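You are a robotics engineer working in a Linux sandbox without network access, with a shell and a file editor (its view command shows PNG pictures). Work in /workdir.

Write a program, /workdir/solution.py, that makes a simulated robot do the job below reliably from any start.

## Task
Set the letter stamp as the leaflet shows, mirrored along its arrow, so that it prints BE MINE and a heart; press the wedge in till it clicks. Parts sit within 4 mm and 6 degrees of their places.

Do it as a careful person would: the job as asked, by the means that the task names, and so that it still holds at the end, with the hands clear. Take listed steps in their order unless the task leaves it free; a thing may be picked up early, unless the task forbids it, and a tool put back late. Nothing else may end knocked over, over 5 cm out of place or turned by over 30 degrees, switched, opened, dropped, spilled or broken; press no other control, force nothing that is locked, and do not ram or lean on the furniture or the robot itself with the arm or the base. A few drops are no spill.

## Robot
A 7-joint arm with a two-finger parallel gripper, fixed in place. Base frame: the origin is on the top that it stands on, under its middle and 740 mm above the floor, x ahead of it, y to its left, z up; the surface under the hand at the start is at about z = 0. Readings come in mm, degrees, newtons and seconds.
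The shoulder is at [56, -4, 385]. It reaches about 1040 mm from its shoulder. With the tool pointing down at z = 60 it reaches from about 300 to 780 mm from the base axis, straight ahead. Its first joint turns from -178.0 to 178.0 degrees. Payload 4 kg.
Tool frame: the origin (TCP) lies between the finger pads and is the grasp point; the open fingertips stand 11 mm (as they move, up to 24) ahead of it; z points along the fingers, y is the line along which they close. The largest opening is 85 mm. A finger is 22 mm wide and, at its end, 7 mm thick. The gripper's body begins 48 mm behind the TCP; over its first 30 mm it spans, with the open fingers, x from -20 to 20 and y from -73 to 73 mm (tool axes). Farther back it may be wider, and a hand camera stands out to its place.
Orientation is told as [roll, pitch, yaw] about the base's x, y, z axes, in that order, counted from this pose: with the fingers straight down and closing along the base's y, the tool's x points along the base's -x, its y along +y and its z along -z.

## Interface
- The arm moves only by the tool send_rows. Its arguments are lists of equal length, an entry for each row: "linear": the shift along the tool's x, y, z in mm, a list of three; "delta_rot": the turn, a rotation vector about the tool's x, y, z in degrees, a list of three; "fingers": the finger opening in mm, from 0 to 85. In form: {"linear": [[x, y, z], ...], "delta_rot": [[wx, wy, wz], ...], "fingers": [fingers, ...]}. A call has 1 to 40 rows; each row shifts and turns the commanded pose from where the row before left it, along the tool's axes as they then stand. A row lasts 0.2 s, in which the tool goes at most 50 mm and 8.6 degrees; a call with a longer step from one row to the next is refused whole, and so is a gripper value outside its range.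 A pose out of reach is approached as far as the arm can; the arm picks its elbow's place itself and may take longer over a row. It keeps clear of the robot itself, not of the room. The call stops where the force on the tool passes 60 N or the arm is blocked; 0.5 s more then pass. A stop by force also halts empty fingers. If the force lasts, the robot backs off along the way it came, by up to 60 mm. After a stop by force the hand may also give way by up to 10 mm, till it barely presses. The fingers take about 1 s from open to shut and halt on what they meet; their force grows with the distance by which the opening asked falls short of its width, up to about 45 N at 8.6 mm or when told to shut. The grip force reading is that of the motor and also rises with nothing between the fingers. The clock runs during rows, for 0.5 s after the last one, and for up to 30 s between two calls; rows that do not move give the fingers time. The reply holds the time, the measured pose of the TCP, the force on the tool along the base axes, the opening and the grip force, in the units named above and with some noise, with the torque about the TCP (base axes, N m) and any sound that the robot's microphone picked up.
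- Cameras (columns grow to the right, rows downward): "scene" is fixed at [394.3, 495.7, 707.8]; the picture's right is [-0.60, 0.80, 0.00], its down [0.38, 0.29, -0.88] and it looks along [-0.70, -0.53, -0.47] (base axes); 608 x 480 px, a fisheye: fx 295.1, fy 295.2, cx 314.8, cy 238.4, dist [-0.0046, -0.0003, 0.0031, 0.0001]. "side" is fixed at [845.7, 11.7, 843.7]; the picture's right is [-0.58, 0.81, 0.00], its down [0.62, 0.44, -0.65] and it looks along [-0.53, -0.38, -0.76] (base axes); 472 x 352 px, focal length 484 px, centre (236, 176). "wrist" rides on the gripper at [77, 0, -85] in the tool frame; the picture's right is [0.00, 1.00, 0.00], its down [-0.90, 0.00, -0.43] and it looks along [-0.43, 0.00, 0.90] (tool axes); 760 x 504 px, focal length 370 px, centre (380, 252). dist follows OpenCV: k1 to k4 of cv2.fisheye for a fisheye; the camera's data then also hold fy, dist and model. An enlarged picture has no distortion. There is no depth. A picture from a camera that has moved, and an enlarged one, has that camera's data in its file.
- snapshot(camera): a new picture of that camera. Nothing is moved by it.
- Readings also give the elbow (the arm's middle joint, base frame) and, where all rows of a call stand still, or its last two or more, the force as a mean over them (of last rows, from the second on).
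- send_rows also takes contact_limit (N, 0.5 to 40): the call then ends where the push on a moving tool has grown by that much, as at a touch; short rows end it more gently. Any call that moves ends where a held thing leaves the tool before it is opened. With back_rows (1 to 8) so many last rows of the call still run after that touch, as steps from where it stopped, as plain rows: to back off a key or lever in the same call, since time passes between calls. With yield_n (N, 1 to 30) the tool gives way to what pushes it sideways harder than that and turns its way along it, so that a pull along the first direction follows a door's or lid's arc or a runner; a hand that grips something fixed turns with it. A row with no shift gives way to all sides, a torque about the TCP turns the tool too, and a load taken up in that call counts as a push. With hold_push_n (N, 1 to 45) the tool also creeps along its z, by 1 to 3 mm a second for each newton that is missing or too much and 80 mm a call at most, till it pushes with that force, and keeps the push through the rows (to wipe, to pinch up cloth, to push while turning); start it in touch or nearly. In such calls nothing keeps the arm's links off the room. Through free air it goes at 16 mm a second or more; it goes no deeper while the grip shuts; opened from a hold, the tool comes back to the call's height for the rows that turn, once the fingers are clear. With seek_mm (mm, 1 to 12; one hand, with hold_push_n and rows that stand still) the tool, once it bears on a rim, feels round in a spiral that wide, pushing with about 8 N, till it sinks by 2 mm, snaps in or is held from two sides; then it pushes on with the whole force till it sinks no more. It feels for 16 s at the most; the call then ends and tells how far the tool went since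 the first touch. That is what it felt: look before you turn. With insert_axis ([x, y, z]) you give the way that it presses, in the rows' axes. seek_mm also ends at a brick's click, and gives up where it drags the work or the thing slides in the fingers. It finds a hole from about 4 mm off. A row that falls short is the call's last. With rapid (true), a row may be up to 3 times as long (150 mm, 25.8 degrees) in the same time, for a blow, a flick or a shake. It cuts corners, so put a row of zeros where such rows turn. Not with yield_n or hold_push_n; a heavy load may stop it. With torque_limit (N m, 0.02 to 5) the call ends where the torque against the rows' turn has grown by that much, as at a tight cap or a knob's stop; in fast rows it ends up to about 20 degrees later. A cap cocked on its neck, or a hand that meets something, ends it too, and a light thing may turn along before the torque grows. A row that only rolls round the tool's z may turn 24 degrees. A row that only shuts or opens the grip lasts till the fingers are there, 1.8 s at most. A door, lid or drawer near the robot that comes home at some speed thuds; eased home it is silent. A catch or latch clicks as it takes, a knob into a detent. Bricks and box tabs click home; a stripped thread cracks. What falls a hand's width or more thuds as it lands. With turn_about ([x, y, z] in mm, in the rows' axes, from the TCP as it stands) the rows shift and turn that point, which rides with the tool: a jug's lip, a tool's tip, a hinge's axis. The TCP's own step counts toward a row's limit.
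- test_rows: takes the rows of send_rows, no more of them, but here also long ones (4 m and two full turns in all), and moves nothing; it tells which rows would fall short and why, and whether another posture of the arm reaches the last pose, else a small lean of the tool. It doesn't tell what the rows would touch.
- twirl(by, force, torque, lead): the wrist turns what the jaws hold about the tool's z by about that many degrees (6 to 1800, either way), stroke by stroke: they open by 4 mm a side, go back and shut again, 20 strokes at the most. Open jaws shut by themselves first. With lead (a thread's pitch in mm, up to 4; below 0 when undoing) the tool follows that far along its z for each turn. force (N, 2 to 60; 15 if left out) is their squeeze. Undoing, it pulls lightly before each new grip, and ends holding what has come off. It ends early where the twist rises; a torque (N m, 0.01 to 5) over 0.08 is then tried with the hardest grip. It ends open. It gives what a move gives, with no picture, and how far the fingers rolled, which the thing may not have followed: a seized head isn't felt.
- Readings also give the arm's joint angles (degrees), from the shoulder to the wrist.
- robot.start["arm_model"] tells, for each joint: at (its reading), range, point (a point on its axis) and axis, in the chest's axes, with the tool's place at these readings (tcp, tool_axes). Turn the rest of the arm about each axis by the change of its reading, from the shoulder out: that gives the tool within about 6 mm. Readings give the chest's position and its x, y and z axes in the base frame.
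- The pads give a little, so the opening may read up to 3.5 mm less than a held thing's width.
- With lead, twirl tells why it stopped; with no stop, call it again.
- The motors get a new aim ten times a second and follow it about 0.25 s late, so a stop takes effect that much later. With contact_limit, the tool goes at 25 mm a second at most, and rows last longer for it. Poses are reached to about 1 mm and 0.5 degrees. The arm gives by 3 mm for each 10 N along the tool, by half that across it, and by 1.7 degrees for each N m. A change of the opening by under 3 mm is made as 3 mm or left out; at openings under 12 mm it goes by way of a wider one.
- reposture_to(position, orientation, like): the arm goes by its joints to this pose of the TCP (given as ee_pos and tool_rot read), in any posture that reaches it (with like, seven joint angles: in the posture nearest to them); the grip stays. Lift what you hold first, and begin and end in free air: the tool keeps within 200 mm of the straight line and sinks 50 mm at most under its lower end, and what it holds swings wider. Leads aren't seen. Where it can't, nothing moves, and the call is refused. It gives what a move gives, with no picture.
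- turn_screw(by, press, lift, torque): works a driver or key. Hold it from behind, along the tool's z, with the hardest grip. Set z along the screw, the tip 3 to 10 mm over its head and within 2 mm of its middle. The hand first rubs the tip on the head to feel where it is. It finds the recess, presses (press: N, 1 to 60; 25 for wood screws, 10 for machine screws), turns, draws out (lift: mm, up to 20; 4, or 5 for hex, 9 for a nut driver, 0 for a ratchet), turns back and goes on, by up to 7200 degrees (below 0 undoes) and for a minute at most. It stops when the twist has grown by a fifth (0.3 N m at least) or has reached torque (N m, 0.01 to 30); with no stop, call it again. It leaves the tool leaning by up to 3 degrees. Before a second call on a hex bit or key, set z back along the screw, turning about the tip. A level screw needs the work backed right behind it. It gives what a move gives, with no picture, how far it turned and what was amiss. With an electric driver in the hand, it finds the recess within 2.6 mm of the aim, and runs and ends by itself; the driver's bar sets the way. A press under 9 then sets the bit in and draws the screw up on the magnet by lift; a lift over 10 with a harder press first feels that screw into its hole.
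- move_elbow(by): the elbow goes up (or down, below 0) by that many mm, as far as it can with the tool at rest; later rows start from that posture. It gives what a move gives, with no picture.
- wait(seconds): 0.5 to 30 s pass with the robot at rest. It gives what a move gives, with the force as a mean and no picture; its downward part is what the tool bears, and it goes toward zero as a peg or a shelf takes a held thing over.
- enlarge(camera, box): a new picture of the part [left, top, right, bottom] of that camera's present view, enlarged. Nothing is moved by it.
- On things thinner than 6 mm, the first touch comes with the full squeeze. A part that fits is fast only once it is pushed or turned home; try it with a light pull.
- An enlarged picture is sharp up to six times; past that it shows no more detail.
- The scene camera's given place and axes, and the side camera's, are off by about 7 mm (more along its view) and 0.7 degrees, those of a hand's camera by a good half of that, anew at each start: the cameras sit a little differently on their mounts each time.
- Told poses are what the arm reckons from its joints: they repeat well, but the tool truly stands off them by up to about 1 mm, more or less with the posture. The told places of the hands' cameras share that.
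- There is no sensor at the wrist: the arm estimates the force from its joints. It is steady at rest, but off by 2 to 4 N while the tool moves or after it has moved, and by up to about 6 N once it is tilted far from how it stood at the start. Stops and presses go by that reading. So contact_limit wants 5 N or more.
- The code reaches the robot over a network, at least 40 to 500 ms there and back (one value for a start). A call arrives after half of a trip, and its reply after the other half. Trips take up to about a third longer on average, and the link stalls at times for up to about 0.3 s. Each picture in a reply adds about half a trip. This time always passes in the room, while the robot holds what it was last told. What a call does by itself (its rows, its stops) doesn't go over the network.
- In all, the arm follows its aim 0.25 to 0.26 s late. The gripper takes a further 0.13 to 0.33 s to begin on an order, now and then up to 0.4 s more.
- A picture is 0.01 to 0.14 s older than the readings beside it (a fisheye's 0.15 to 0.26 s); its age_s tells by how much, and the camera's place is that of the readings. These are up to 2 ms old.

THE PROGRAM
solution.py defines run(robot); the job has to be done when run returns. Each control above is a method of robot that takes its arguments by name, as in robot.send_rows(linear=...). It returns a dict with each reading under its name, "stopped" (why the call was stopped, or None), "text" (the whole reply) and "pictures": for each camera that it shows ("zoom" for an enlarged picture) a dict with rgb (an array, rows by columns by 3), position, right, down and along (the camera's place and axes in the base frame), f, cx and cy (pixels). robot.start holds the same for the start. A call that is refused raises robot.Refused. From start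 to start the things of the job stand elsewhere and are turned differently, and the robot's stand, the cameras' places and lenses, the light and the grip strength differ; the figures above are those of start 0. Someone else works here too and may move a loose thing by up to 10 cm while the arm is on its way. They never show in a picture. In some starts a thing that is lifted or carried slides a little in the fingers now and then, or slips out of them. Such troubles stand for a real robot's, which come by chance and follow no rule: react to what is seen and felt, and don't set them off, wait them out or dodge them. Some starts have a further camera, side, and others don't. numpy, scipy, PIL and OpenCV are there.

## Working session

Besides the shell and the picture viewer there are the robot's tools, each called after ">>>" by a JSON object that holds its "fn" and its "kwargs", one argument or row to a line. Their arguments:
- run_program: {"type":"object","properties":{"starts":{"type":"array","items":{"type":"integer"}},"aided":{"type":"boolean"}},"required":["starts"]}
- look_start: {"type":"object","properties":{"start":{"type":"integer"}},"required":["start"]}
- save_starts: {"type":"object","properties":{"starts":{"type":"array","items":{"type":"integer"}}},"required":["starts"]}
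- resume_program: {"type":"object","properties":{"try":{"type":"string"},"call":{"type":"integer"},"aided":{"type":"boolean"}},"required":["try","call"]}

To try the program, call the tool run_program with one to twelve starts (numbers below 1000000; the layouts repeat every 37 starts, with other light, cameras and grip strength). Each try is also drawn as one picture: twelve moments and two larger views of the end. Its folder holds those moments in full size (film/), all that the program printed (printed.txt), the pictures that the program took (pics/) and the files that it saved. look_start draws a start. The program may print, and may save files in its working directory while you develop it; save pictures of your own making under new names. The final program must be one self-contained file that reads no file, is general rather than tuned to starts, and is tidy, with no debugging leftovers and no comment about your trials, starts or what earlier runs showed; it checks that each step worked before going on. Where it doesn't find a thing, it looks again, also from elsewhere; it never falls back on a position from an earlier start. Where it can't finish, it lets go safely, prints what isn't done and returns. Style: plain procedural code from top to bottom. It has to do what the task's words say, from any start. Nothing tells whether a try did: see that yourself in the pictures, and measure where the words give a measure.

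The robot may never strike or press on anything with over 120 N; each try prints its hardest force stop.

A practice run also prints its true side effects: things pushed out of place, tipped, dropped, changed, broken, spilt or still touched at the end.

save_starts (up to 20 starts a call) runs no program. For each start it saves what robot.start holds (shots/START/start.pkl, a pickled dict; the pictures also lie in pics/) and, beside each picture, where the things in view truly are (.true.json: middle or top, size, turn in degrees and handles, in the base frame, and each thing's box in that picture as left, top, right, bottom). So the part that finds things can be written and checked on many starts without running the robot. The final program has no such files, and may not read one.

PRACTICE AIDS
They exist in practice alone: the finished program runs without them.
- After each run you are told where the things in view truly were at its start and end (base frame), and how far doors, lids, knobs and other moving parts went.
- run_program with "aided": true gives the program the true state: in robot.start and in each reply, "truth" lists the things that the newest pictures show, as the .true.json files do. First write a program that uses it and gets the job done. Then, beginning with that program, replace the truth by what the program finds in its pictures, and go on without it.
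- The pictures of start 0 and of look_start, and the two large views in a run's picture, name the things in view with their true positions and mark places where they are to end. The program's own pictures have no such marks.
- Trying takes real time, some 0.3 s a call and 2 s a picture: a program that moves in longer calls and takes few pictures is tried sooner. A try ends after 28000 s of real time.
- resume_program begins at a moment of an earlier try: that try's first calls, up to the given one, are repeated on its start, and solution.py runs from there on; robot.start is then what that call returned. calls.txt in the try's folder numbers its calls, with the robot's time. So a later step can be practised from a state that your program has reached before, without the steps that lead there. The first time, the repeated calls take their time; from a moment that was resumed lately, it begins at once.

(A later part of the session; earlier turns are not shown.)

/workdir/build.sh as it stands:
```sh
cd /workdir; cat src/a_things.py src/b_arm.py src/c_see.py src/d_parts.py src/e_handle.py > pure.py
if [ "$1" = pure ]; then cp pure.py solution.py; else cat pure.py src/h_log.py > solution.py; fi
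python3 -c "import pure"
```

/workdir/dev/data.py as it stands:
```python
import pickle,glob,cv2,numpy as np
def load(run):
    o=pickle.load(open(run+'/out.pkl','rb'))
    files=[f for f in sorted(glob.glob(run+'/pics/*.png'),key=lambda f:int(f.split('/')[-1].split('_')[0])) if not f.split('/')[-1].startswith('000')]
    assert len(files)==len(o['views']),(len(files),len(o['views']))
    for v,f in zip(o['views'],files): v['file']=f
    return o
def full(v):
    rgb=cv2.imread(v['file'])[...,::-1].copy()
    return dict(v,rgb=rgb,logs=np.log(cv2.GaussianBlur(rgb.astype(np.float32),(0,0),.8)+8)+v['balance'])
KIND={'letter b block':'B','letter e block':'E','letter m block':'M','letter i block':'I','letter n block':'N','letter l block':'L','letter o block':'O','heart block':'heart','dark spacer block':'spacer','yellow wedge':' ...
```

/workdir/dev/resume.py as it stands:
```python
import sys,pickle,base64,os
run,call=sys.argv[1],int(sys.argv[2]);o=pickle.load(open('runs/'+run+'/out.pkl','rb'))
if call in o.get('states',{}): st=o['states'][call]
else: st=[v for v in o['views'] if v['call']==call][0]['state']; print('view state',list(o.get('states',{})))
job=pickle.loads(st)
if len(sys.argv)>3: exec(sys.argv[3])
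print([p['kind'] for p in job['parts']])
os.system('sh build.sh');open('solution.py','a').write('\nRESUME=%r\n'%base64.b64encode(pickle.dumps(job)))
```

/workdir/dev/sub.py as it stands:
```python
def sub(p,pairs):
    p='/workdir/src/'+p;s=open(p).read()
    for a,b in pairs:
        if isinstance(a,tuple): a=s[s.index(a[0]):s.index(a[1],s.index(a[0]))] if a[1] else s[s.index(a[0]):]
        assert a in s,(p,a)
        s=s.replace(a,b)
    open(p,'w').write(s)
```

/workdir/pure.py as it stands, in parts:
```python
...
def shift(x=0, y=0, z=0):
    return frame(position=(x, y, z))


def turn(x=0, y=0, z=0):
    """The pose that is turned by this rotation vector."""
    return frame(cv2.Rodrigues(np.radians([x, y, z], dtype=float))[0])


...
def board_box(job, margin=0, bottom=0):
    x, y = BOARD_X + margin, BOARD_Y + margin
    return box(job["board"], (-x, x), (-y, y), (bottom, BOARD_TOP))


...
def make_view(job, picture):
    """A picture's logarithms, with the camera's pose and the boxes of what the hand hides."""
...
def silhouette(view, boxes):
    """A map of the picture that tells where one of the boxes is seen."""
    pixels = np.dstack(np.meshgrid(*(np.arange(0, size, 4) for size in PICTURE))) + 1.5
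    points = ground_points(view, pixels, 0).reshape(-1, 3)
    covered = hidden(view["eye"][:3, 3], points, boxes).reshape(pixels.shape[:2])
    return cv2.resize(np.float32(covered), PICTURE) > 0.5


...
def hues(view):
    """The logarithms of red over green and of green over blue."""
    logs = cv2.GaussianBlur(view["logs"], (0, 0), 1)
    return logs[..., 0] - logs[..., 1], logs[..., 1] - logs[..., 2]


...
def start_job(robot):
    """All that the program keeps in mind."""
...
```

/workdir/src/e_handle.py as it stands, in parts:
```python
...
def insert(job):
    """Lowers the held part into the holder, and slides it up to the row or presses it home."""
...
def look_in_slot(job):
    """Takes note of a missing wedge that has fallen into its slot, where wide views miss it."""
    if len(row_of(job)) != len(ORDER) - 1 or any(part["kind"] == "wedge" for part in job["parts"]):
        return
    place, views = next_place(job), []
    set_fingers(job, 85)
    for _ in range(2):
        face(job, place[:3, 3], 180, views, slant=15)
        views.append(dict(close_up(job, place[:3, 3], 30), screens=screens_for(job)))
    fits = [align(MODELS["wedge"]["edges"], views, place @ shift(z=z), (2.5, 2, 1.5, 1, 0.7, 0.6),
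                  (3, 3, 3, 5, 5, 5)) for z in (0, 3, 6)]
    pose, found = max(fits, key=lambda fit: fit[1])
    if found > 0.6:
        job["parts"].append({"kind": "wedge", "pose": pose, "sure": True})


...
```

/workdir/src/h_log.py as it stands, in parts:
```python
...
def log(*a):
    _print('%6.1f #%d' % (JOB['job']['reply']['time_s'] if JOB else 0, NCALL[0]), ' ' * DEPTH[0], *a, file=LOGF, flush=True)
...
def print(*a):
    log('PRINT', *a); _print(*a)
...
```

>>> {"fn": "resume_program", "kwargs": {
  "try": "039_start35",
  "call": 1333,
  "aided": true
}}

```text
start 35: the program ran to its end; ended at 2042 s after 78 calls; force stops 0; side effects: none; picture: runs/040_start35/film.png
truly, at the start (base frame, mm): letter b block middle [649.0, 299.0, 11.0], turned -21.0 degrees; letter e block middle [273.0, -26.0, 20.0], turned 20.0 degrees; dark spacer block middle [356.0, -280.0, 18.0], turned -107.0 degrees; letter m block middle [486.0, -93.0, 20.0], turned 21.0 degrees; letter i block middle [719.0, 143.0, 20.0], turned 14.0 degrees; letter n block middle [462.0, 158.0, 20.0], turned -8.0 degrees; letter e block middle [655.0, 96.0, 20.0], turned 35.0 degrees; heart block middle [284.0, -197.0, 20.0], turned -50.0 degrees; yellow wedge middle [506.0, 202.0, 14.0], turned 149.0 degrees; letter stamp leaflet middle [672.0, -161.0, 133.0], turned -136.0 degrees; stamp holder middle [457.0, -3.0, 17.0], turned -135.0 degrees; green project board middle [458.0, -2.0, 4.0], turned -135.0 degrees; letter l block middle [218.0, -108.0, 20.0], turned -123.0 degrees; letter o block middle [646.0, 44.0, 20.0], turned -145.0 degrees
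truly, at the end (base frame, mm): letter b block middle [401.0, -59.0, 26.0], turned -135.0 degrees; letter e block middle [415.0, -45.0, 26.0], turned -135.0 degrees; dark spacer block middle [426.0, -34.0, 24.0], turned 45.0 degrees; letter m block middle [442.0, -18.0, 26.0], turned -135.0 degrees; letter i block middle [457.0, -3.0, 26.0], turned 45.0 degrees; letter n block middle [470.0, 9.0, 26.0], turned -135.0 degrees; letter e block middle [484.0, 24.0, 26.0], turned -135.0 degrees; heart block middle [500.0, 41.0, 26.0], turned -135.0 degrees; yellow wedge middle [516.0, 56.0, 25.0], turned -135.0 degrees; stamp holder middle [457.0, -3.0, 17.0], turned -135.0 degrees; green project board middle [458.0, -2.0, 4.0], turned -135.0 degrees; letter stamp leaflet middle [672.0, -161.0, 133.0], turned -136.0 degrees; letter o block middle [646.0, 44.0, 20.0], turned -145.0 degrees; letter l block middle [218.0, -108.0, 20.0], turned -123.0 degrees
The stamp is set, and its wedge has clicked home.
row 9 cpu 5
```

```bash
cd /workdir && grep -v fit_level runs/040_start35/log.txt | cut -c1-240; grep 'fit_level wedge' runs/040_start35/log.txt | head -30
```

```text
1948.4 #0  LOOP
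1961.5 #11  SLOT ['[-83.3  -0.1  26.1] y-0.5 t1.0 0.88', '[-83.3  -0.1  26.2] y-0.5 t1.1 0.88', '[-81.9  -0.2  27.5] y-0.3 t2.7 0.69']
1961.5 #11  > look_round  [-83.3  -0.2   0. ]
1965.7 #15   strange_spots [[-224.7 -209.1   15. ] | [-172.6 -241.    15. ] | [-220.7 -181.1   15. ]]
1965.7 #15   > examine  [ -80.7 -216.8   15. ]
1972.1 #19   > examine  [-172.6 -241.    15. ]
1975.7 #23   > examine  [-224.7 -209.1   15. ]
1978.8 #27   > examine  [-220.7 -181.1   15. ]
1982.1 #30  LOOP
1994.7 #46  LOOP
1994.7 #46  > press_wedge 
2013.5 #56   lower 0.4 [0.8, 0.5, 3.4] None
2015.8 #58   TEXT ['heard: snap'] snap
2026.1 #62  LOOP
2037.8 #77  LOOP
2041.8 #78  PRINT The stamp is set, and its wedge has clicked home.
2041.8 #78  PRINT row 9 cpu 5
1994.7 #46  fit_level wedge [-83.2  -0.1  26.2] y-0.9 t1.1 0.90
1994.7 #46  fit_level wedge [-83.2  -0.1  26.2] y-0.9 t1.1 0.90
1994.7 #46  fit_level wedge [-83.2  -0.1  26.2] y-0.9 t1.1 0.90
1994.7 #46  fit_level wedge [-83.2  -0.1  26.2] y-0.9 t1.1 0.90
1994.7 #46  fit_level wedge [-83.2  -0.1  26.3] y-0.8 t1.1 0.90
1994.7 #46  fit_level wedge [-83.2  -0.1  26.2] y179.1 t1.1 0.90
1994.7 #46  fit_level wedge [-83.2  -0.1  26.2] y179.2 t1.1 0.90
1994.7 #46  fit_level wedge [-83.2  -0.1  26.2] y179.1 t1.1 0.90
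1994.7 #46  fit_level wedge [-83.2  -0.1  26.2] y179.1 t1.1 0.90
1994.7 #46  fit_level wedge [-83.2  -0.1  26.3] y179.1 t1.1 0.90
2037.8 #77  fit_level wedge [-83.6  -0.1  25. ] y-0.3 t0.0 0.88
2037.8 #77  fit_level wedge [-83.5  -0.1  25. ] y-0.4 t0.0 0.88
2037.8 #77  fit_level wedge [-83.6  -0.1  25. ] y-0.3 t0.0 0.88
2037.8 #77  fit_level wedge [-83.5  -0.1  25. ] y-0.4 t0.0 0.88
2037.8 #77  fit_level wedge [-83.6  -0.1  25. ] y-0.3 t0.0 0.88
2037.8 #77  fit_level wedge [-83.6  -0.1  25. ] y179.7 t0.0 0.88
2037.8 #77  fit_level wedge [-83.6  -0.1  25. ] y179.7 t0.0 0.89
2037.8 #77  fit_level wedge [-83.6  -0.1  25. ] y179.7 t0.0 0.89
2037.8 #77  fit_level wedge [-83.5  -0.1  25. ] y179.6 t0.0 0.88
2037.8 #77  fit_level wedge [-83.6  -0.1  25. ] y179.7 t0.0 0.88
```

```bash
cd /workdir && python3 dev/resume.py 039_start35 1308 "w=[p for p in job['parts'] if p['kind']=='wedge'][0]; job['parts']=[p for p in job['parts'] if p is not w]; job['doubts'].append(job['holder'][:3,3].copy())"
```

```text
['B', 'O', 'L', 'E', 'spacer', 'M', 'I', 'N', 'E', 'heart']
```

>>> {"fn": "resume_program", "kwargs": {
  "try": "039_start35",
  "call": 1308,
  "aided": true
}}

```text
start 35: the program ran to its end; ended at 2058 s after 122 calls; force stops 0; side effects: none; picture: runs/041_start35/film.png
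truly, at the start (base frame, mm): letter b block middle [649.0, 299.0, 11.0], turned -21.0 degrees; letter e block middle [273.0, -26.0, 20.0], turned 20.0 degrees; dark spacer block middle [356.0, -280.0, 18.0], turned -107.0 degrees; letter m block middle [486.0, -93.0, 20.0], turned 21.0 degrees; letter i block middle [719.0, 143.0, 20.0], turned 14.0 degrees; letter n block middle [462.0, 158.0, 20.0], turned -8.0 degrees; letter e block middle [655.0, 96.0, 20.0], turned 35.0 degrees; heart block middle [284.0, -197.0, 20.0], turned -50.0 degrees; yellow wedge middle [506.0, 202.0, 14.0], turned 149.0 degrees; letter stamp leaflet middle [672.0, -161.0, 133.0], turned -136.0 degrees; stamp holder middle [457.0, -3.0, 17.0], turned -135.0 degrees; green project board middle [458.0, -2.0, 4.0], turned -135.0 degrees; letter l block middle [218.0, -108.0, 20.0], turned -123.0 degrees; letter o block middle [646.0, 44.0, 20.0], turned -145.0 degrees
truly, at the end (base frame, mm): letter b block middle [401.0, -59.0, 26.0], turned -135.0 degrees; letter e block middle [415.0, -45.0, 26.0], turned -135.0 degrees; dark spacer block middle [426.0, -34.0, 24.0], turned 45.0 degrees; letter m block middle [442.0, -18.0, 26.0], turned -135.0 degrees; letter i block middle [457.0, -3.0, 26.0], turned 45.0 degrees; letter n block middle [469.0, 9.0, 26.0], turned -135.0 degrees; letter e block middle [484.0, 24.0, 26.0], turned -135.0 degrees; heart block middle [500.0, 40.0, 26.0], turned -135.0 degrees; yellow wedge middle [516.0, 56.0, 25.0], turned -135.0 degrees; stamp holder middle [457.0, -3.0, 17.0], turned -135.0 degrees; green project board middle [458.0, -2.0, 4.0], turned -135.0 degrees; letter o block middle [646.0, 44.0, 20.0], turned -145.0 degrees; letter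 l block middle [218.0, -108.0, 20.0], turned -123.0 degrees; letter stamp leaflet middle [672.0, -161.0, 133.0], turned -136.0 degrees
The stamp is set, and its wedge has clicked home.
row 9 cpu 7
```

```bash
cd /workdir && grep -v fit_level runs/041_start35/log.txt | cut -c1-240
```

```text
1911.5 #0  LOOP
1917.5 #6  SLOT ['[-82.   -0.1  24.7] y-0.7 t3.2 0.38', '[-82.5   0.6  26.4] y0.0 t0.8 0.39', '[-83.9   0.4  32.3] y-0.4 t1.5 0.38']
1917.5 #6  > look_round  [-0.  0.  0.]
1921.8 #10   strange_spots [[-168.9  -97.    15. ] | [-301.6  156.7   15. ]]
1921.8 #10   > examine  [-301.6  156.7   15. ]
1928.8 #16  LOOP
1933.0 #26  LOOP
1941.5 #32  SLOT ['[-81.8  -0.8  21.8] y0.2 t1.7 0.47', '[-80.6   0.2  26.4] y-1.9 t7.5 0.41', '[-80.5   0.7  27.1] y0.3 t2.3 0.41']
1941.5 #32  > overview 
1976.5 #58  strange_spots [[-162.9  -99.    15. ] | [-97.6 165.2  15. ]]
1976.5 #58  > examine  [-162.9  -99.    15. ]
1985.4 #65   recognise [wedge@[-162.7  -97.1   19. ] y102.7 t0.2 f0.92 c332 m2.32 | wedge@[-162.7  -97.1   19. ] y-77.3 t0.2 f0.92 c332 m2.32 | wedge@[-163.3  -97.1   21.4] y102.3 t91.9 f0.51 c355 m2.00]
1985.4 #65  > examine  [-97.6 165.2  15. ]
1991.2 #68  LOOP
1991.2 #68  > pick_up  wedge@[-162.7  -97.1   19. ] y102.7 t0.0 plan w20 o36 stage False
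1998.2 #74   strange_spots []
2005.7 #78   lower 0.7 [0.8, 1.0, 2.0] None
2012.5 #83  > insert 
2018.9 #88   track_holder 0.86
2018.9 #89   in hand True [-0.   0.  -0.7] [-0. -1.  0.] 0.76 20.0
2023.2 #93   STOP stopped in row 9: the force on the tool changed by a [2.2, 1.1, 2.2] 20.0
2027.0 #94   lower 2.2 [2.4, 2.2, 5.2] None
2029.2 #96   TEXT ['heard: snap'] snap
2039.6 #102  LOOP
2056.2 #121  LOOP
2058.4 #122  PRINT The stamp is set, and its wedge has clicked home.
2058.4 #122  PRINT row 9 cpu 7
```

```bash
cd /workdir && python3 - <<'E'
import sys;sys.path.insert(0,'dev')
from sub import sub
sub('e_handle.py',[('''    if found > 0.6:
        job["parts"].append({"kind": "wedge"''','''    if found > 0.65:
        job["parts"].append({"kind": "wedge"''')])
E
sh build.sh && awk 'length>100' pure.py; python3 -m pyflakes pure.py 2>&1 | head
```

```text
python3.13: No module named pyflakes
```

>>> {"fn": "run_program", "kwargs": {
  "starts": [137,141,146,150,155,159,163,166,170,173]
}}

```text
start 137: the program ran to its end; ended at 1285 s after 819 calls; force stops 0; side effects: none; picture: runs/042_start137/film.png
truly, at the start (base frame, mm): letter b block middle [627.0, 457.0, 12.0], turned 123.0 degrees; letter e block middle [475.0, -154.0, 9.0], turned -60.0 degrees; dark spacer block middle [472.0, 175.0, 18.0], turned -127.0 degrees; letter m block middle [530.0, 35.0, 20.0], turned -150.0 degrees; letter i block middle [404.0, 71.0, 20.0], turned -100.0 degrees; letter n block middle [504.0, 268.0, 20.0], turned 30.0 degrees; letter e block middle [658.0, 284.0, 20.0], turned -129.0 degrees; heart block middle [361.0, -170.0, 16.0], turned 94.0 degrees; yellow wedge middle [724.0, 276.0, 14.0], turned -170.0 degrees
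truly, at the end (base frame, mm): letter b block middle [472.0, 82.0, 26.0], turned -135.0 degrees; letter e block middle [555.0, 166.0, 26.0], turned -135.0 degrees; dark spacer block middle [497.0, 108.0, 24.0], turned -135.0 degrees; letter m block middle [513.0, 124.0, 26.0], turned -135.0 degrees; letter i block middle [528.0, 138.0, 26.0], turned 45.0 degrees; letter n block middle [540.0, 151.0, 26.0], turned -135.0 degrees; letter e block middle [485.0, 97.0, 26.0], turned -135.0 degrees; heart block middle [572.0, 182.0, 26.0], turned -135.0 degrees; yellow wedge middle [587.0, 197.0, 25.0], turned -135.0 degrees; stamp holder middle [528.0, 138.0, 17.0], turned -135.0 degrees; green project board middle [529.0, 140.0, 4.0], turned -135.0 degrees; letter o block middle [716.0, 186.0, 20.0], turned -145.0 degrees; letter stamp leaflet middle [760.0, -2.0, 133.0], turned -134.0 degrees; letter l block middle [289.0, 34.0, 20.0], turned -123.0 degrees
Setback: the fingers did not get hold of the E
Setback: there is no clear way for the hand
The stamp is set, and its wedge has clicked home.
row 9 cpu 46

start 141: the program ran to its end; ended at 1129 s after 712 calls; force stops 0; side effects: none; picture: runs/042_start141/film.png
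truly, at the start (base frame, mm): letter b block middle [357.0, 583.0, 20.0], turned -11.0 degrees; letter e block middle [305.0, 88.0, 20.0], turned -153.0 degrees; dark spacer block middle [234.0, 231.0, 18.0], turned -105.0 degrees; letter m block middle [394.0, 219.0, 20.0], turned -108.0 degrees; letter i block middle [252.0, 353.0, 20.0], turned 126.0 degrees; letter n block middle [164.0, 620.0, 12.0], turned 144.0 degrees; letter e block middle [457.0, 355.0, 20.0], turned 50.0 degrees; heart block middle [379.0, 36.0, 20.0], turned -164.0 degrees; yellow wedge middle [209.0, 397.0, 14.0], turned -41.0 degrees; letter stamp leaflet middle [588.0, 323.0, 133.0], turned -90.0 degrees; stamp holder middle [325.0, 321.0, 17.0], turned -90.0 degrees; green project board middle [325.0, 323.0, 4.0], turned -90.0 degrees; letter o block middle [425.0, 488.0, 20.0], turned -100.0 degrees; letter l block middle [230.0, 78.0, 20.0], turned -78.0 degrees
truly, at the end (base frame, mm): letter b block middle [325.0, 242.0, 26.0], turned -90.0 degrees; letter e block middle [326.0, 360.0, 26.0], turned -90.0 degrees; dark spacer block middle [325.0, 278.0, 24.0], turned -90.0 degrees; letter m block middle [326.0, 300.0, 26.0], turned -90.0 degrees; letter i block middle [326.0, 321.0, 26.0], turned 90.0 degrees; letter n block middle [326.0, 339.0, 26.0], turned -90.0 degrees; letter e block middle [325.0, 262.0, 26.0], turned -90.0 degrees; heart block middle [325.0, 383.0, 26.0], turned -90.0 degrees; yellow wedge middle [325.0, 404.0, 25.0], turned -90.0 degrees; stamp holder middle [325.0, 321.0, 17.0], turned -90.0 degrees; green project board middle [325.0, 323.0, 4.0], turned -90.0 degrees; letter o block middle [425.0, 488.0, 20.0], turned -100.0 degrees; letter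 stamp leaflet middle [588.0, 323.0, 133.0], turned -90.0 degrees; letter l block middle [230.0, 78.0, 20.0], turned -78.0 degrees
Setback: the holder is not to be seen
Setback: the holder is not to be seen
Setback: the holder is not to be seen
Setback: the wedge is no longer where it was
Setback: there is no clear way for the hand
The stamp is set, and its wedge has clicked home.
row 9 cpu 36

start 146: the program ran to its end; ended at 1060 s after 770 calls; force stops 0; side effects: none; picture: runs/042_start146/film.png
truly, at the start (base frame, mm): letter b block middle [649.0, 299.0, 11.0], turned -21.0 degrees; letter e block middle [273.0, -26.0, 20.0], turned 20.0 degrees; dark spacer block middle [356.0, -280.0, 18.0], turned -107.0 degrees; letter m block middle [486.0, -93.0, 20.0], turned 21.0 degrees; letter i block middle [719.0, 143.0, 20.0], turned 14.0 degrees; letter n block middle [462.0, 158.0, 20.0], turned -8.0 degrees; letter e block middle [655.0, 96.0, 20.0], turned 35.0 degrees; heart block middle [284.0, -197.0, 20.0], turned -50.0 degrees; yellow wedge middle [506.0, 202.0, 14.0], turned 149.0 degrees; letter stamp leaflet middle [672.0, -161.0, 133.0], turned -136.0 degrees; stamp holder middle [457.0, -3.0, 17.0], turned -135.0 degrees; letter o block middle [646.0, 44.0, 20.0], turned -145.0 degrees; green project board middle [458.0, -2.0, 4.0], turned -135.0 degrees
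truly, at the end (base frame, mm): letter b block middle [401.0, -59.0, 26.0], turned -135.0 degrees; letter e block middle [484.0, 24.0, 26.0], turned -135.0 degrees; dark spacer block middle [426.0, -34.0, 24.0], turned -135.0 degrees; letter m block middle [442.0, -18.0, 26.0], turned -135.0 degrees; letter i block middle [457.0, -3.0, 26.0], turned 45.0 degrees; letter n block middle [469.0, 9.0, 26.0], turned -135.0 degrees; letter e block middle [415.0, -45.0, 26.0], turned -135.0 degrees; heart block middle [501.0, 40.0, 26.0], turned -135.0 degrees; yellow wedge middle [516.0, 56.0, 25.0], turned -135.0 degrees; stamp holder middle [457.0, -3.0, 17.0], turned -135.0 degrees; green project board middle [458.0, -2.0, 4.0], turned -135.0 degrees; letter o block middle [646.0, 44.0, 20.0], turned -145.0 degrees; letter l block middle [218.0, -108.0, 20.0], turned -123.0 degrees; letter stamp leaflet middle [672.0, -161.0, 133.0], turned -136.0 degrees
Setback: the spacer has slid in the fingers
The stamp is set, and its wedge has clicked home.
row 9 cpu 43

start 150: the program ran to its end; ended at 1025 s after 653 calls; force stops 0; side effects: none; picture: runs/042_start150/film.png
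truly, at the start (base frame, mm): letter b block middle [395.0, 271.0, 20.0], turned -171.0 degrees; letter e block middle [466.0, 268.0, 20.0], turned 99.0 degrees; dark spacer block middle [372.0, 191.0, 18.0], turned -177.0 degrees; letter m block middle [484.0, 25.0, 20.0], turned 66.0 degrees; letter i block middle [584.0, 411.0, 20.0], turned -77.0 degrees; letter n block middle [501.0, 302.0, 20.0], turned 14.0 degrees; letter e block middle [430.0, -14.0, 20.0], turned 42.0 degrees; heart block middle [252.0, -81.0, 20.0], turned -164.0 degrees; yellow wedge middle [749.0, 309.0, 12.0], turned 45.0 degrees; letter stamp leaflet middle [716.0, 16.0, 133.0], turned -134.0 degrees; stamp holder middle [457.0, 139.0, 17.0], turned -135.0 degrees; green project board middle [458.0, 140.0, 4.0], turned -135.0 degrees; letter o block middle [646.0, 186.0, 20.0], turned -145.0 degrees; letter l block middle [218.0, 34.0, 20.0], turned -123.0 degrees
truly, at the end (base frame, mm): letter b block middle [401.0, 82.0, 26.0], turned -135.0 degrees; letter e block middle [484.0, 166.0, 26.0], turned -135.0 degrees; dark spacer block middle [426.0, 108.0, 24.0], turned -135.0 degrees; letter m block middle [442.0, 124.0, 26.0], turned -135.0 degrees; letter i block middle [456.0, 139.0, 26.0], turned -135.0 degrees; letter n block middle [469.0, 151.0, 26.0], turned -135.0 degrees; letter e block middle [415.0, 96.0, 26.0], turned -135.0 degrees; heart block middle [500.0, 182.0, 26.0], turned -135.0 degrees; yellow wedge middle [516.0, 197.0, 25.0], turned 45.0 degrees; stamp holder middle [457.0, 138.0, 17.0], turned -135.0 degrees; green project board middle [458.0, 140.0, 4.0], turned -135.0 degrees; letter o block middle [646.0, 186.0, 20.0], turned -145.0 degrees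; letter l block middle [218.0, 34.0, 20.0], turned -123.0 degrees; letter stamp leaflet middle [716.0, 16.0, 133.0], turned -134.0 degrees
The stamp is set, and its wedge has clicked home.
row 9 cpu 30

start 155: the program ran to its end; ended at 898 s after 668 calls; force stops 0; side effects: none; picture: runs/042_start155/film.png
truly, at the start (base frame, mm): letter b block middle [518.0, 368.0, 12.0], turned -89.0 degrees; letter e block middle [416.0, -103.0, 20.0], turned -166.0 degrees; dark spacer block middle [398.0, -145.0, 18.0], turned -156.0 degrees; letter m block middle [651.0, 131.0, 20.0], turned 175.0 degrees; letter i block middle [784.0, 307.0, 20.0], turned -129.0 degrees; letter n block middle [825.0, 257.0, 20.0], turned -37.0 degrees; letter e block middle [634.0, 220.0, 20.0], turned 140.0 degrees; heart block middle [450.0, 268.0, 18.0], turned -22.0 degrees; yellow wedge middle [589.0, 341.0, 14.0], turned -12.0 degrees
truly, at the end (base frame, mm): letter b block middle [472.0, 83.0, 26.0], turned -135.0 degrees; letter e block middle [486.0, 96.0, 26.0], turned -135.0 degrees; dark spacer block middle [497.0, 108.0, 24.0], turned -135.0 degrees; letter m block middle [513.0, 124.0, 26.0], turned -135.0 degrees; letter i block middle [528.0, 139.0, 26.0], turned -135.0 degrees; letter n block middle [540.0, 151.0, 26.0], turned -135.0 degrees; letter e block middle [555.0, 166.0, 26.0], turned -135.0 degrees; heart block middle [572.0, 183.0, 26.0], turned -135.0 degrees; yellow wedge middle [587.0, 197.0, 25.0], turned 45.0 degrees; stamp holder middle [528.0, 139.0, 17.0], turned -135.0 degrees; green project board middle [529.0, 140.0, 4.0], turned -135.0 degrees; letter o block middle [716.0, 186.0, 20.0], turned -145.0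 degrees; letter l block middle [289.0, 34.0, 20.0], turned -123.0 degrees; letter stamp leaflet middle [682.0, -69.0, 133.0], turned -136.0 degrees
Setback: the E slipped out of the fingers
Setback: the E is no longer where it was
The stamp is set, and its wedge has clicked home.
row 9 cpu 33

start 159: the program ran to its end; ended at 839 s after 551 calls; force stops 0; side effects: none; picture: runs/042_start159/film.png
truly, at the start (base frame, mm): letter b block middle [419.0, 613.0, 20.0], turned 25.0 degrees; letter e block middle [225.0, 226.0, 20.0], turned 6.0 degrees; dark spacer block middle [406.0, -14.0, 7.0], turned 100.0 degrees; letter m block middle [451.0, 121.0, 20.0], turned -154.0 degrees; letter i block middle [371.0, 580.0, 20.0], turned 49.0 degrees; letter n block middle [282.0, 612.0, 20.0], turned 155.0 degrees; letter e block middle [420.0, 438.0, 20.0], turned -150.0 degrees; heart block middle [225.0, 403.0, 20.0], turned 15.0 degrees; yellow wedge middle [332.0, 659.0, 6.0], turned 141.0 degrees; letter stamp leaflet middle [589.0, 305.0, 133.0], turned -91.0 degrees; stamp holder middle [325.0, 321.0, 17.0], turned -90.0 degrees; green project board middle [325.0, 323.0, 4.0], turned -90.0 degrees; letter o block middle [425.0, 488.0, 20.0], turned -100.0 degrees; letter l block middle [230.0, 78.0, 20.0], turned -78.0 degrees
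truly, at the end (base frame, mm): letter b block middle [325.0, 242.0, 26.0], turned -90.0 degrees; letter e block middle [325.0, 360.0, 26.0], turned -90.0 degrees; dark spacer block middle [325.0, 278.0, 24.0], turned -90.0 degrees; letter m block middle [325.0, 300.0, 26.0], turned -90.0 degrees; letter i block middle [325.0, 321.0, 26.0], turned 90.0 degrees; letter n block middle [325.0, 339.0, 26.0], turned -90.0 degrees; letter e block middle [325.0, 262.0, 26.0], turned -90.0 degrees; heart block middle [325.0, 383.0, 26.0], turned -90.0 degrees; yellow wedge middle [325.0, 404.0, 25.0], turned 90.0 degrees; stamp holder middle [325.0, 321.0, 17.0], turned -90.0 degrees; green project board middle [325.0, 323.0, 4.0], turned -90.0 degrees; letter o block middle [425.0, 488.0, 20.0], turned -100.0 degrees; letter stamp leaflet middle [589.0, 305.0, 133.0], turned -91.0 degrees; letter l block middle [230.0, 78.0, 20.0], turned -78.0 degrees
The stamp is set, and its wedge has clicked home.
row 9 cpu 31

start 163: the program ran to its end; ended at 747 s after 568 calls; force stops 0; side effects: none; picture: runs/042_start163/film.png
truly, at the start (base frame, mm): letter b block middle [707.0, 181.0, 20.0], turned -146.0 degrees; letter e block middle [339.0, -182.0, 20.0], turned 45.0 degrees; dark spacer block middle [292.0, -209.0, 18.0], turned -135.0 degrees; letter m block middle [627.0, 15.0, 20.0], turned 100.0 degrees; letter i block middle [503.0, 144.0, 20.0], turned -56.0 degrees; letter n block middle [561.0, 231.0, 20.0], turned -159.0 degrees; letter e block middle [383.0, -48.0, 20.0], turned -178.0 degrees; heart block middle [324.0, 35.0, 20.0], turned 46.0 degrees; yellow wedge middle [639.0, 363.0, 6.0], turned -169.0 degrees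; letter stamp leaflet middle [676.0, -165.0, 133.0], turned -137.0 degrees; stamp holder middle [492.0, 33.0, 17.0], turned -135.0 degrees; green project board middle [494.0, 34.0, 4.0], turned -135.0 degrees; letter l block middle [253.0, -72.0, 20.0], turned -123.0 degrees
truly, at the end (base frame, mm): letter b block middle [436.0, -23.0, 26.0], turned -135.0 degrees; letter e block middle [519.0, 60.0, 26.0], turned -135.0 degrees; dark spacer block middle [462.0, 1.0, 24.0], turned -135.0 degrees; letter m block middle [477.0, 17.0, 26.0], turned -135.0 degrees; letter i block middle [492.0, 32.0, 26.0], turned 45.0 degrees; letter n block middle [505.0, 45.0, 26.0], turned -135.0 degrees; letter e block middle [450.0, -10.0, 26.0], turned -135.0 degrees; heart block middle [536.0, 76.0, 26.0], turned -135.0 degrees; yellow wedge middle [551.0, 91.0, 25.0], turned -135.0 degrees; stamp holder middle [492.0, 32.0, 17.0], turned -135.0 degrees; green project board middle [494.0, 34.0, 4.0], turned -135.0 degrees; letter o block middle [681.0, 80.0, 20.0], turned -145.0 degrees; letter stamp leaflet middle [676.0, -165.0, 133.0], turned -137.0 degrees; letter l block middle [253.0, -72.0, 20.0], turned -123.0 degrees
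The stamp is set, and its wedge has clicked home.
row 9 cpu 32

start 166: the program ran to its end; ended at 873 s after 618 calls; force stops 0; side effects: none; picture: runs/042_start166/film.png
truly, at the start (base frame, mm): letter b block middle [793.0, 360.0, 20.0], turned -55.0 degrees; letter e block middle [304.0, 25.0, 20.0], turned -81.0 degrees; dark spacer block middle [487.0, -124.0, 10.0], turned 126.0 degrees; letter m block middle [571.0, 71.0, 20.0], turned 1.0 degrees; letter i block middle [605.0, 377.0, 20.0], turned 147.0 degrees; letter n block middle [817.0, 266.0, 20.0], turned -61.0 degrees; letter e block middle [624.0, 124.0, 20.0], turned -97.0 degrees; heart block middle [366.0, -28.0, 20.0], turned -124.0 degrees; yellow wedge middle [503.0, 310.0, 14.0], turned 71.0 degrees; letter stamp leaflet middle [746.0, -17.0, 133.0], turned -133.0 degrees; stamp holder middle [563.0, 174.0, 17.0], turned -135.0 degrees; letter l block middle [324.0, 69.0, 20.0], turned -123.0 degrees; green project board middle [564.0, 175.0, 4.0], turned -135.0 degrees
truly, at the end (base frame, mm): letter b block middle [507.0, 118.0, 26.0], turned -135.0 degrees; letter e block middle [590.0, 201.0, 26.0], turned -135.0 degrees; dark spacer block middle [532.0, 143.0, 24.0], turned -135.0 degrees; letter m block middle [548.0, 159.0, 26.0], turned -135.0 degrees; letter i block middle [563.0, 174.0, 26.0], turned -135.0 degrees; letter n block middle [576.0, 186.0, 26.0], turned -135.0 degrees; letter e block middle [521.0, 132.0, 26.0], turned -135.0 degrees; heart block middle [606.0, 218.0, 26.0], turned -135.0 degrees; yellow wedge middle [622.0, 233.0, 25.0], turned 45.0 degrees; stamp holder middle [563.0, 174.0, 17.0], turned -135.0 degrees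; green project board middle [564.0, 175.0, 4.0], turned -135.0 degrees; letter o block middle [752.0, 221.0, 20.0], turned -145.0 degrees; letter l block middle [324.0, 69.0, 20.0], turned -123.0 degrees; letter stamp leaflet middle [746.0, -17.0, 133.0], turned -133.0 degrees
The stamp is set, and its wedge has clicked home.
row 9 cpu 32

start 170: the program ran to its end; ended at 849 s after 586 calls; force stops 0; side effects: none; picture: runs/042_start170/film.png
truly, at the start (base frame, mm): letter b block middle [357.0, 121.0, 20.0], turned -42.0 degrees; letter e block middle [298.0, -4.0, 20.0], turned -23.0 degrees; dark spacer block middle [267.0, -197.0, 18.0], turned 46.0 degrees; letter m block middle [460.0, -98.0, 20.0], turned -157.0 degrees; letter i block middle [571.0, 327.0, 20.0], turned -1.0 degrees; letter n block middle [688.0, 210.0, 20.0], turned 170.0 degrees; letter e block middle [537.0, 52.0, 20.0], turned -97.0 degrees; heart block middle [337.0, -277.0, 12.0], turned 138.0 degrees; yellow wedge middle [372.0, 202.0, 6.0], turned 137.0 degrees; stamp holder middle [422.0, 33.0, 17.0], turned -135.0 degrees; green project board middle [423.0, 34.0, 4.0], turned -135.0 degrees; letter o block middle [610.0, 80.0, 20.0], turned -145.0 degrees
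truly, at the end (base frame, mm): letter b block middle [366.0, -23.0, 26.0], turned -135.0 degrees; letter e block middle [449.0, 60.0, 26.0], turned -135.0 degrees; dark spacer block middle [391.0, 1.0, 24.0], turned -135.0 degrees; letter m block middle [407.0, 18.0, 26.0], turned -135.0 degrees; letter i block middle [422.0, 32.0, 26.0], turned 45.0 degrees; letter n block middle [434.0, 45.0, 26.0], turned -135.0 degrees; letter e block middle [380.0, -10.0, 26.0], turned -135.0 degrees; heart block middle [465.0, 76.0, 26.0], turned -135.0 degrees; yellow wedge middle [480.0, 91.0, 25.0], turned 45.0 degrees; stamp holder middle [421.0, 32.0, 17.0], turned -135.0 degrees; green project board middle [423.0, 34.0, 4.0], turned -135.0 degrees; letter o block middle [610.0, 80.0, 20.0], turned -145.0 degrees; letter stamp leaflet middle [642.0, -112.0, 133.0], turned -136.0 degrees; letter l block middle [182.0, -72.0, 20.0], turned -123.0 degrees
The stamp is set, and its wedge has clicked home.
row 9 cpu 30

start 173: the program ran to its end; ended at 966 s after 747 calls; force stops 0; side effects: none; picture: runs/042_start173/film.png
truly, at the start (base frame, mm): letter b block middle [773.0, 117.0, 20.0], turned 159.0 degrees; letter e block middle [331.0, -160.0, 20.0], turned 59.0 degrees; dark spacer block middle [301.0, -5.0, 18.0], turned -35.0 degrees; letter m block middle [543.0, -67.0, 20.0], turned 55.0 degrees; letter i block middle [504.0, 228.0, 20.0], turned -19.0 degrees; letter n block middle [669.0, 348.0, 12.0], turned 15.0 degrees; letter e block middle [585.0, -6.0, 20.0], turned -69.0 degrees; heart block middle [292.0, -195.0, 20.0], turned -135.0 degrees; yellow wedge middle [749.0, 215.0, 14.0], turned 79.0 degrees; stamp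 holder middle [492.0, 32.0, 17.0], turned -135.0 degrees; green project board middle [494.0, 34.0, 4.0], turned -135.0 degrees; letter o block middle [681.0, 80.0, 20.0], turned -145.0 degrees
truly, at the end (base frame, mm): letter b block middle [436.0, -23.0, 26.0], turned -135.0 degrees; letter e block middle [520.0, 59.0, 26.0], turned -135.0 degrees; dark spacer block middle [462.0, 1.0, 24.0], turned 45.0 degrees; letter m block middle [477.0, 17.0, 26.0], turned -135.0 degrees; letter i block middle [492.0, 32.0, 26.0], turned 45.0 degrees; letter n block middle [505.0, 44.0, 26.0], turned -135.0 degrees; letter e block middle [450.0, -10.0, 26.0], turned -135.0 degrees; heart block middle [536.0, 76.0, 26.0], turned -135.0 degrees; yellow wedge middle [551.0, 91.0, 25.0], turned 44.0 degrees; stamp holder middle [492.0, 32.0, 17.0], turned -135.0 degrees; green project board middle [494.0, 34.0, 4.0], turned -135.0 degrees; letter o block middle [681.0, 80.0, 20.0], turned -145.0 degrees; letter stamp leaflet middle [643.0, -187.0, 133.0], turned -133.0 degrees; letter l block middle [253.0, -72.0, 20.0], turned -123.0 degrees
Setback: the E slipped out of the fingers
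The stamp is set, and its wedge has clicked home.
row 9 cpu 39
```

```bash
cd /workdir && head -30 runs/042_start141/log.txt | cut -c1-200; cat > /tmp/v2.py <<'E'
import sys;sys.path.insert(0,'dev');sys.path.insert(0,'.')
from data import *
o=load('runs/042_start141');V=o['views']
sel=V[:9]
print([(v['call'],v['file'].split('/')[-1],v['balance']) for v in sel])
ims=[cv2.resize(cv2.imread(v['file']),(500,332)) for v in sel]
cv2.imwrite('/tmp/m.png',np.vstack([np.hstack(ims[i:i+3]) for i in range(0,len(ims),3)]))
E
python3 /tmp/v2.py; grep -n -B8 -A3 'did not get hold' runs/042_start137/log.txt | cut -c1-220 | head -30
```

```text
   0.0 #0  LOOP
   0.0 #0  > start_afresh 
   4.5 #5   ! start_afresh the holder is not to be seen
   4.5 #5  PRINT Setback: the holder is not to be seen
   4.5 #5  LOOP
   4.5 #5  > start_afresh 
  11.1 #11   ! start_afresh the holder is not to be seen
  11.1 #11  PRINT Setback: the holder is not to be seen
  11.1 #11  LOOP
  11.1 #11  > start_afresh 
  18.9 #18   ! start_afresh the holder is not to be seen
  18.9 #18  PRINT Setback: the holder is not to be seen
  18.9 #18  LOOP
  18.9 #18  > start_afresh 
  27.1 #25   > overview 
  88.2 #63   fit_holder 0.81
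  94.9 #66   fit_holder 0.96
  98.7 #69   fit_holder 0.93
 104.9 #73   fit_holder 0.93
 111.2 #77   fit_holder 0.92
 115.0 #80   fit_holder 0.90
 121.5 #84   fit_holder 0.92
 121.5 #84   strange_spots [[100.4  67.5  15. ] | [-261.6   31.7   15. ] | [-167.5   99.6   15. ]]
 121.5 #84   > examine  [-31.6 -74.5  15. ]
 147.9 #96    recognise [I@[-32.3 -72.9  20.2] y35.5 t1.0 f0.88 c851 m2.41 | I@[-32.3 -72.9  20.1] y-144.5 t1.0 f0.88 c849 m2.41]
 147.9 #96   > examine  [ -75.7 -116.4   15. ]
 166.6 #106    recognise [wedge@[ -75.8 -115.6   14.1] y-117.6 t91.3 f0.78 c421 m2.23 | wedge@[ -75.8 -115.6   14. ] y61.4 t91.3 f0.78 c421 m2.23 | wedge@[ -76.4 -116.1   13.8] y-133.1 t96.6 f0.51 c41
 166.6 #106   > examine  [-261.6   31.7   15. ]
 179.4 #114    recognise [B@[-261.9   32.5   20. ] y79.4 t1.1 f0.81 c1430 m2.37 | B@[-261.9   32.4   20. ] y79.4 t1.1 f0.81 c1429 m2.37 | B@[-261.9   32.4   19.8] y-100.5 t0.9 f0.58 c1269 m1.96]
 179.4 #114   > examine  [-297.7 -160.3   15. ]
[(2, '002_wrist.png', array([0., 0., 0.], dtype=float32)), (5, '005_wrist.png', array([ 0.03674366,  0.        , -0.14439428], dtype=float32)), (7, '008_wrist.png', array([ 0.0432215 ,  0.        , -0.14386725], dtype=float32)), (11, '012_wrist.png', array([ 0.0423203 ,  0.        , -0.14385092], dtype=float32)), (14, '016_wrist.png', array([ 0.05337769,  0.        , -0.1403184 ], dtype=float32)), (18, '021_wrist.png', array([ 0.05221041,  0.        , -0.14122331], dtype=float32)), (21, '024_wrist.png', array([ 0.16689643,  0.        , -0.1400702 ], dtype=float32)), (25, '029_wrist.png', array([ 0.29474556,  0.        , -0.14785445], dtype=float32)), (32, '038_wrist.png', array([ 0.30110323,  0.        , -0.14229536], dtype=float32))]
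167- 591.1 #381   fit_level N [-14.7  -0.1  26. ] y180.0 t0.0 0.48
168- 591.1 #381   fit_level N [-19.7  -0.1  26. ] y179.9 t0.0 0.68
169- 591.1 #381  LOOP
170- 591.1 #381  staging_plan plan w30 o46 stage [89.3 93.3 17. ] y1.5 t90.0
171- 591.1 #381  > pick_up  E@[243.2 169.2   9. ] y1.5 t90.0 plan w30 o46 stage [89.3 93.3 17. ] y1.5 t90.0
172- 600.0 #386   fit_level E [243.4 169.4   9. ] y1.3 t90.0 0.73
173- 600.0 #387   strange_spots []
174- 608.8 #391   lower 0.3 [2.7, -0.8, -0.2] None
175: 611.7 #393   ! pick_up the fingers did not get hold of the E
176: 611.7 #393  PRINT Setback: the fingers did not get hold of the E
177- 611.7 #393  LOOP
178- 618.0 #397  > look_round  [243.4 169.4   9. ]
179- 624.5 #402   strange_spots [[317.2 166.6  15. ] | [ 63.3 150.3  15. ] | [413.6 -89.3  15. ]]
```

View /tmp/m.png

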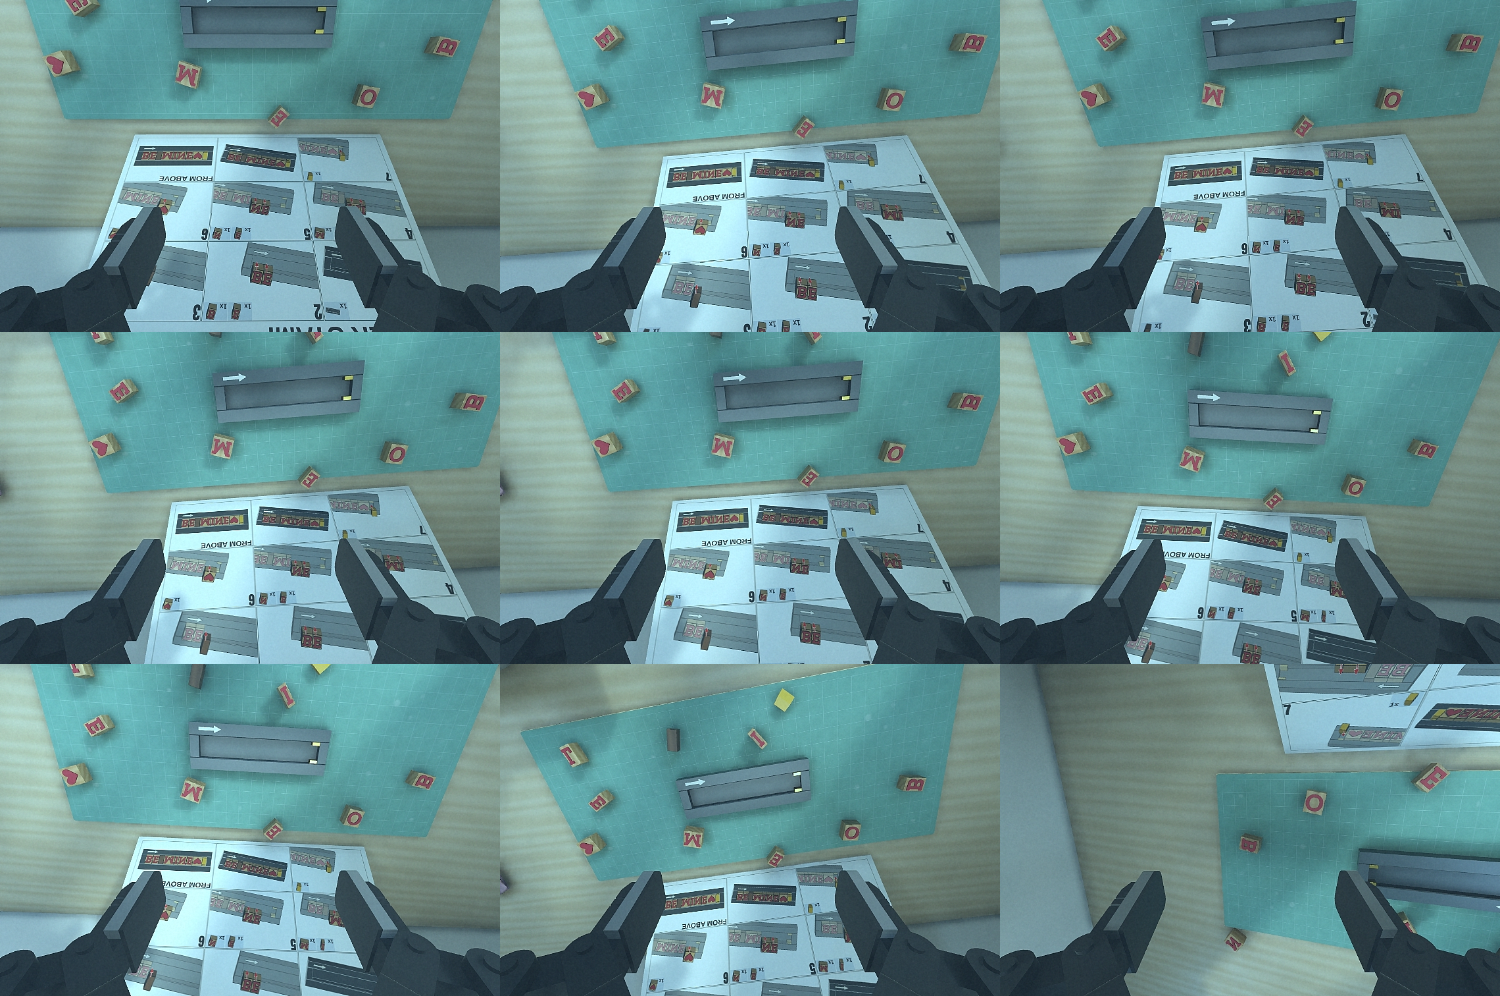

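>>> {"fn": "save_starts", "kwargs": {
  "starts": [141,200,201,202,203,204,205,206,207,208,209,210,211,212,213,214,215,216,217,218]
}}

```text
shots/141: start.pkl, pics/000_scene.true.json, pics/000_wrist.true.json, pics/000_side.true.json
shots/200: start.pkl, pics/000_scene.true.json, pics/000_wrist.true.json, pics/000_side.true.json
shots/201: start.pkl, pics/000_scene.true.json, pics/000_wrist.true.json, pics/000_side.true.json
shots/202: start.pkl, pics/000_scene.true.json, pics/000_wrist.true.json, pics/000_side.true.json
shots/203: start.pkl, pics/000_scene.true.json, pics/000_wrist.true.json, pics/000_side.true.json
shots/204: start.pkl, pics/000_scene.true.json, pics/000_wrist.true.json, pics/000_side.true.json
shots/205: start.pkl, pics/000_scene.true.json, pics/000_wrist.true.json, pics/000_side.true.json
shots/206: start.pkl, pics/000_scene.true.json, pics/000_wrist.true.json, pics/000_side.true.json
shots/207: start.pkl, pics/000_scene.true.json, pics/000_wrist.true.json, pics/000_side.true.json
shots/208: start.pkl, pics/000_scene.true.json, pics/000_wrist.true.json, pics/000_side.true.json
shots/209: start.pkl, pics/000_scene.true.json, pics/000_wrist.true.json, pics/000_side.true.json
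shots/210: start.pkl, pics/000_scene.true.json, pics/000_wrist.true.json, pics/000_side.true.json
shots/211: start.pkl, pics/000_scene.true.json, pics/000_wrist.true.json, pics/000_side.true.json
shots/212: start.pkl, pics/000_scene.true.json, pics/000_wrist.true.json, pics/000_side.true.json
shots/213: start.pkl, pics/000_scene.true.json, pics/000_wrist.true.json, pics/000_side.true.json
shots/214: start.pkl, pics/000_scene.true.json, pics/000_wrist.true.json, pics/000_side.true.json
shots/215: start.pkl, pics/000_scene.true.json, pics/000_wrist.true.json, pics/000_side.true.json
shots/216: start.pkl, pics/000_scene.true.json, pics/000_wrist.true.json, pics/000_side.true.json
shots/217: start.pkl, pics/000_scene.true.json, pics/000_wrist.true.json, pics/000_side.true.json
shots/218: start.pkl, pics/000_scene.true.json, pics/000_wrist.true.json, pics/000_side.true.json
```

```bash
cd /workdir && ls shots | wc -l; ls shots/141 shots/141/pics; python3 -c "
import json;d=json.load(open('shots/141/pics/000_wrist.true.json'));print(str(d)[:900])"
```

```text
57
shots/141:
pics
start.pkl

shots/141/pics:
000_scene.json
000_scene.png
000_scene.true.json
000_side.json
000_side.png
000_side.true.json
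000_wrist.json
000_wrist.png
000_wrist.true.json
{'time_s': 0.0, 'things': [{'name': 'letter b block', 'centre': [357.0, 583.0, 20.0], 'size': [21.0, 30.0, 24.0], 'yaw': -11.0, 'tilt': 0, 'foot_top_z': [8.0, 32.0], 'box': [645, 55, 701, 87]}, {'name': 'letter e block', 'centre': [305.0, 88.0, 20.0], 'size': [18.0, 30.0, 24.0], 'yaw': -153.0, 'tilt': 0, 'foot_top_z': [8.0, 32.0], 'box': [97, 0, 152, 26]}, {'name': 'dark spacer block', 'centre': [234.0, 231.0, 18.0], 'size': [14.0, 30.0, 20.0], 'yaw': -105.0, 'tilt': 0, 'foot_top_z': [8.0, 28.0]}, {'name': 'letter m block', 'centre': [394.0, 219.0, 20.0], 'size': [31.0, 30.0, 24.0], 'yaw': -108.0, 'tilt': 0, 'foot_top_z': [8.0, 32.0], 'box': [266, 92, 308, 135]}, {'name': 'letter i block', 'centre': [252.0, 353.0, 20.0], 'size': [11.0, 30.0, 24.0], 'yaw': 126.0, 'tilt': 0, 'foot_top_z': [8.0, 32.0]}, {'name': 'letter n block', 'centre': [164.0, 620.0, 12.0], 'size': [24.0, 30.0, 24.0], '
```

```bash
cd /workdir && cat > dev/cast.py <<'E'
import sys,glob,json,pickle;sys.path.insert(0,'.')
from pure import *
class R: pass
def setup(d):
    r=R();r.start=pickle.load(open(d+'/start.pkl','rb'));job=start_job(r)
    v=make_view(job,r.start['pictures']['wrist'])
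    T={t['name']:t for f in glob.glob(d+'/pics/*.true.json') for t in json.load(open(f))['things']}
    b=T.get('green project board')
    m=None
    if b:
        job['board']=shift(*b['centre'][:2])@turn(z=b['yaw'])
        m=silhouette(v,[board_box(job,-15)])&~silhouette(v,v['hand'])
        if m.mean()<0.02: m=None
    return job,v,m
if __name__=='__main__':
  rows=[]
  for d in sorted(glob.glob('shots/*'),key=lambda s:int(s[6:])):
    job,v,m=setup(d);red,yel=hues(v)
    hand=silhouette(v,[(p,h-4) for p,h in v['hand']])
    lin=np.median(np.exp(v['logs'][hand])-8,axis=0)
    f=np.array([np.median(red[hand]),np.median(yel[hand])]); fl=-np.diff(np.log(lin))
    if m is None: print(d,'no board',f.round(2),lin.round());continue
    b=np.array([np.median(red[m]),np.median(yel[m])])
    rows.append(np.r_[b,f,fl,lin[1],np.exp(np.median(v['logs'][...,1][m]))-8,hand.mean()])
    if '-v' in sys.argv: print(d,b.round(2),f.round(2),fl.round(2),lin.round(),(b-fl).round(2))
  A=np.array(rows);np.set_printoptions(precision=3,suppress=True)
  print(len(A));print(A.min(0));print(np.median(A,0));print(A.max(0))
  for k in (0,1):
    for j in (2,4):
      p=np.polyfit(A[:,j+k],A[:,k],1);e=A[:,k]-np.polyval(p,A[:,j+k]);e1=A[:,k]-A[:,j+k];print(k,j,p,e.std(),abs(e).max(),e1.mean(),e1.std(),e1.min(),e1.max())
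E
python3 dev/cast.py
```

```text
shots/1 no board [0.08 0.08] [55. 50. 45.]
shots/5 no board [-0.    0.02] [56. 56. 54.]
shots/10 no board [0.09 0.06] [134. 124. 117.]
shots/12 no board [0.01 0.02] [70. 69. 68.]
shots/18 no board [0.02 0.07] [58. 56. 52.]
shots/24 no board [0.04 0.04] [66. 64. 60.]
shots/26 no board [0.   0.04] [54. 54. 52.]
shots/28 no board [0.04 0.05] [48. 46. 43.]
shots/29 no board [0.03 0.02] [50. 48. 48.]
shots/204 no board [0.01 0.02] [47. 46. 46.]
shots/206 no board [0.03 0.03] [46. 44. 42.]
shots/214 no board [0.01 0.02] [43. 42. 42.]
shots/217 no board [-0.04 -0.03] [46. 48. 50.]
44
[ -0.526  -0.018  -0.286  -0.111  -0.326  -0.125  44.551 108.561   0.18 ]
[ -0.214   0.12    0.035   0.046   0.046   0.05   55.538 125.626   0.18 ]
[ -0.15    0.18    0.111   0.099   0.157   0.147  92.108 153.457   0.18 ]
0 2 [ 0.955 -0.251] 0.011151633387495356 0.026715961116743153 -0.2528916028412906 0.01143490410383311 -0.27314305305480957 -0.2259387969970703
0 4 [ 0.728 -0.249] 0.022396744575918344 0.06593173377887013 -0.2593486254865473 0.02924191024285055 -0.3394932746887207 -0.19971466064453125
1 2 [0.885 0.079] 0.012703062427837749 0.030036920893702246 0.07344159212979404 0.013202208665818312 0.04770946502685547 0.10181725025177002
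1 4 [0.403 0.097] 0.023934742906838734 0.06432884129504444 0.06417306444861672 0.03658762408127029 -0.03899335861206055 0.10747528076171875
```

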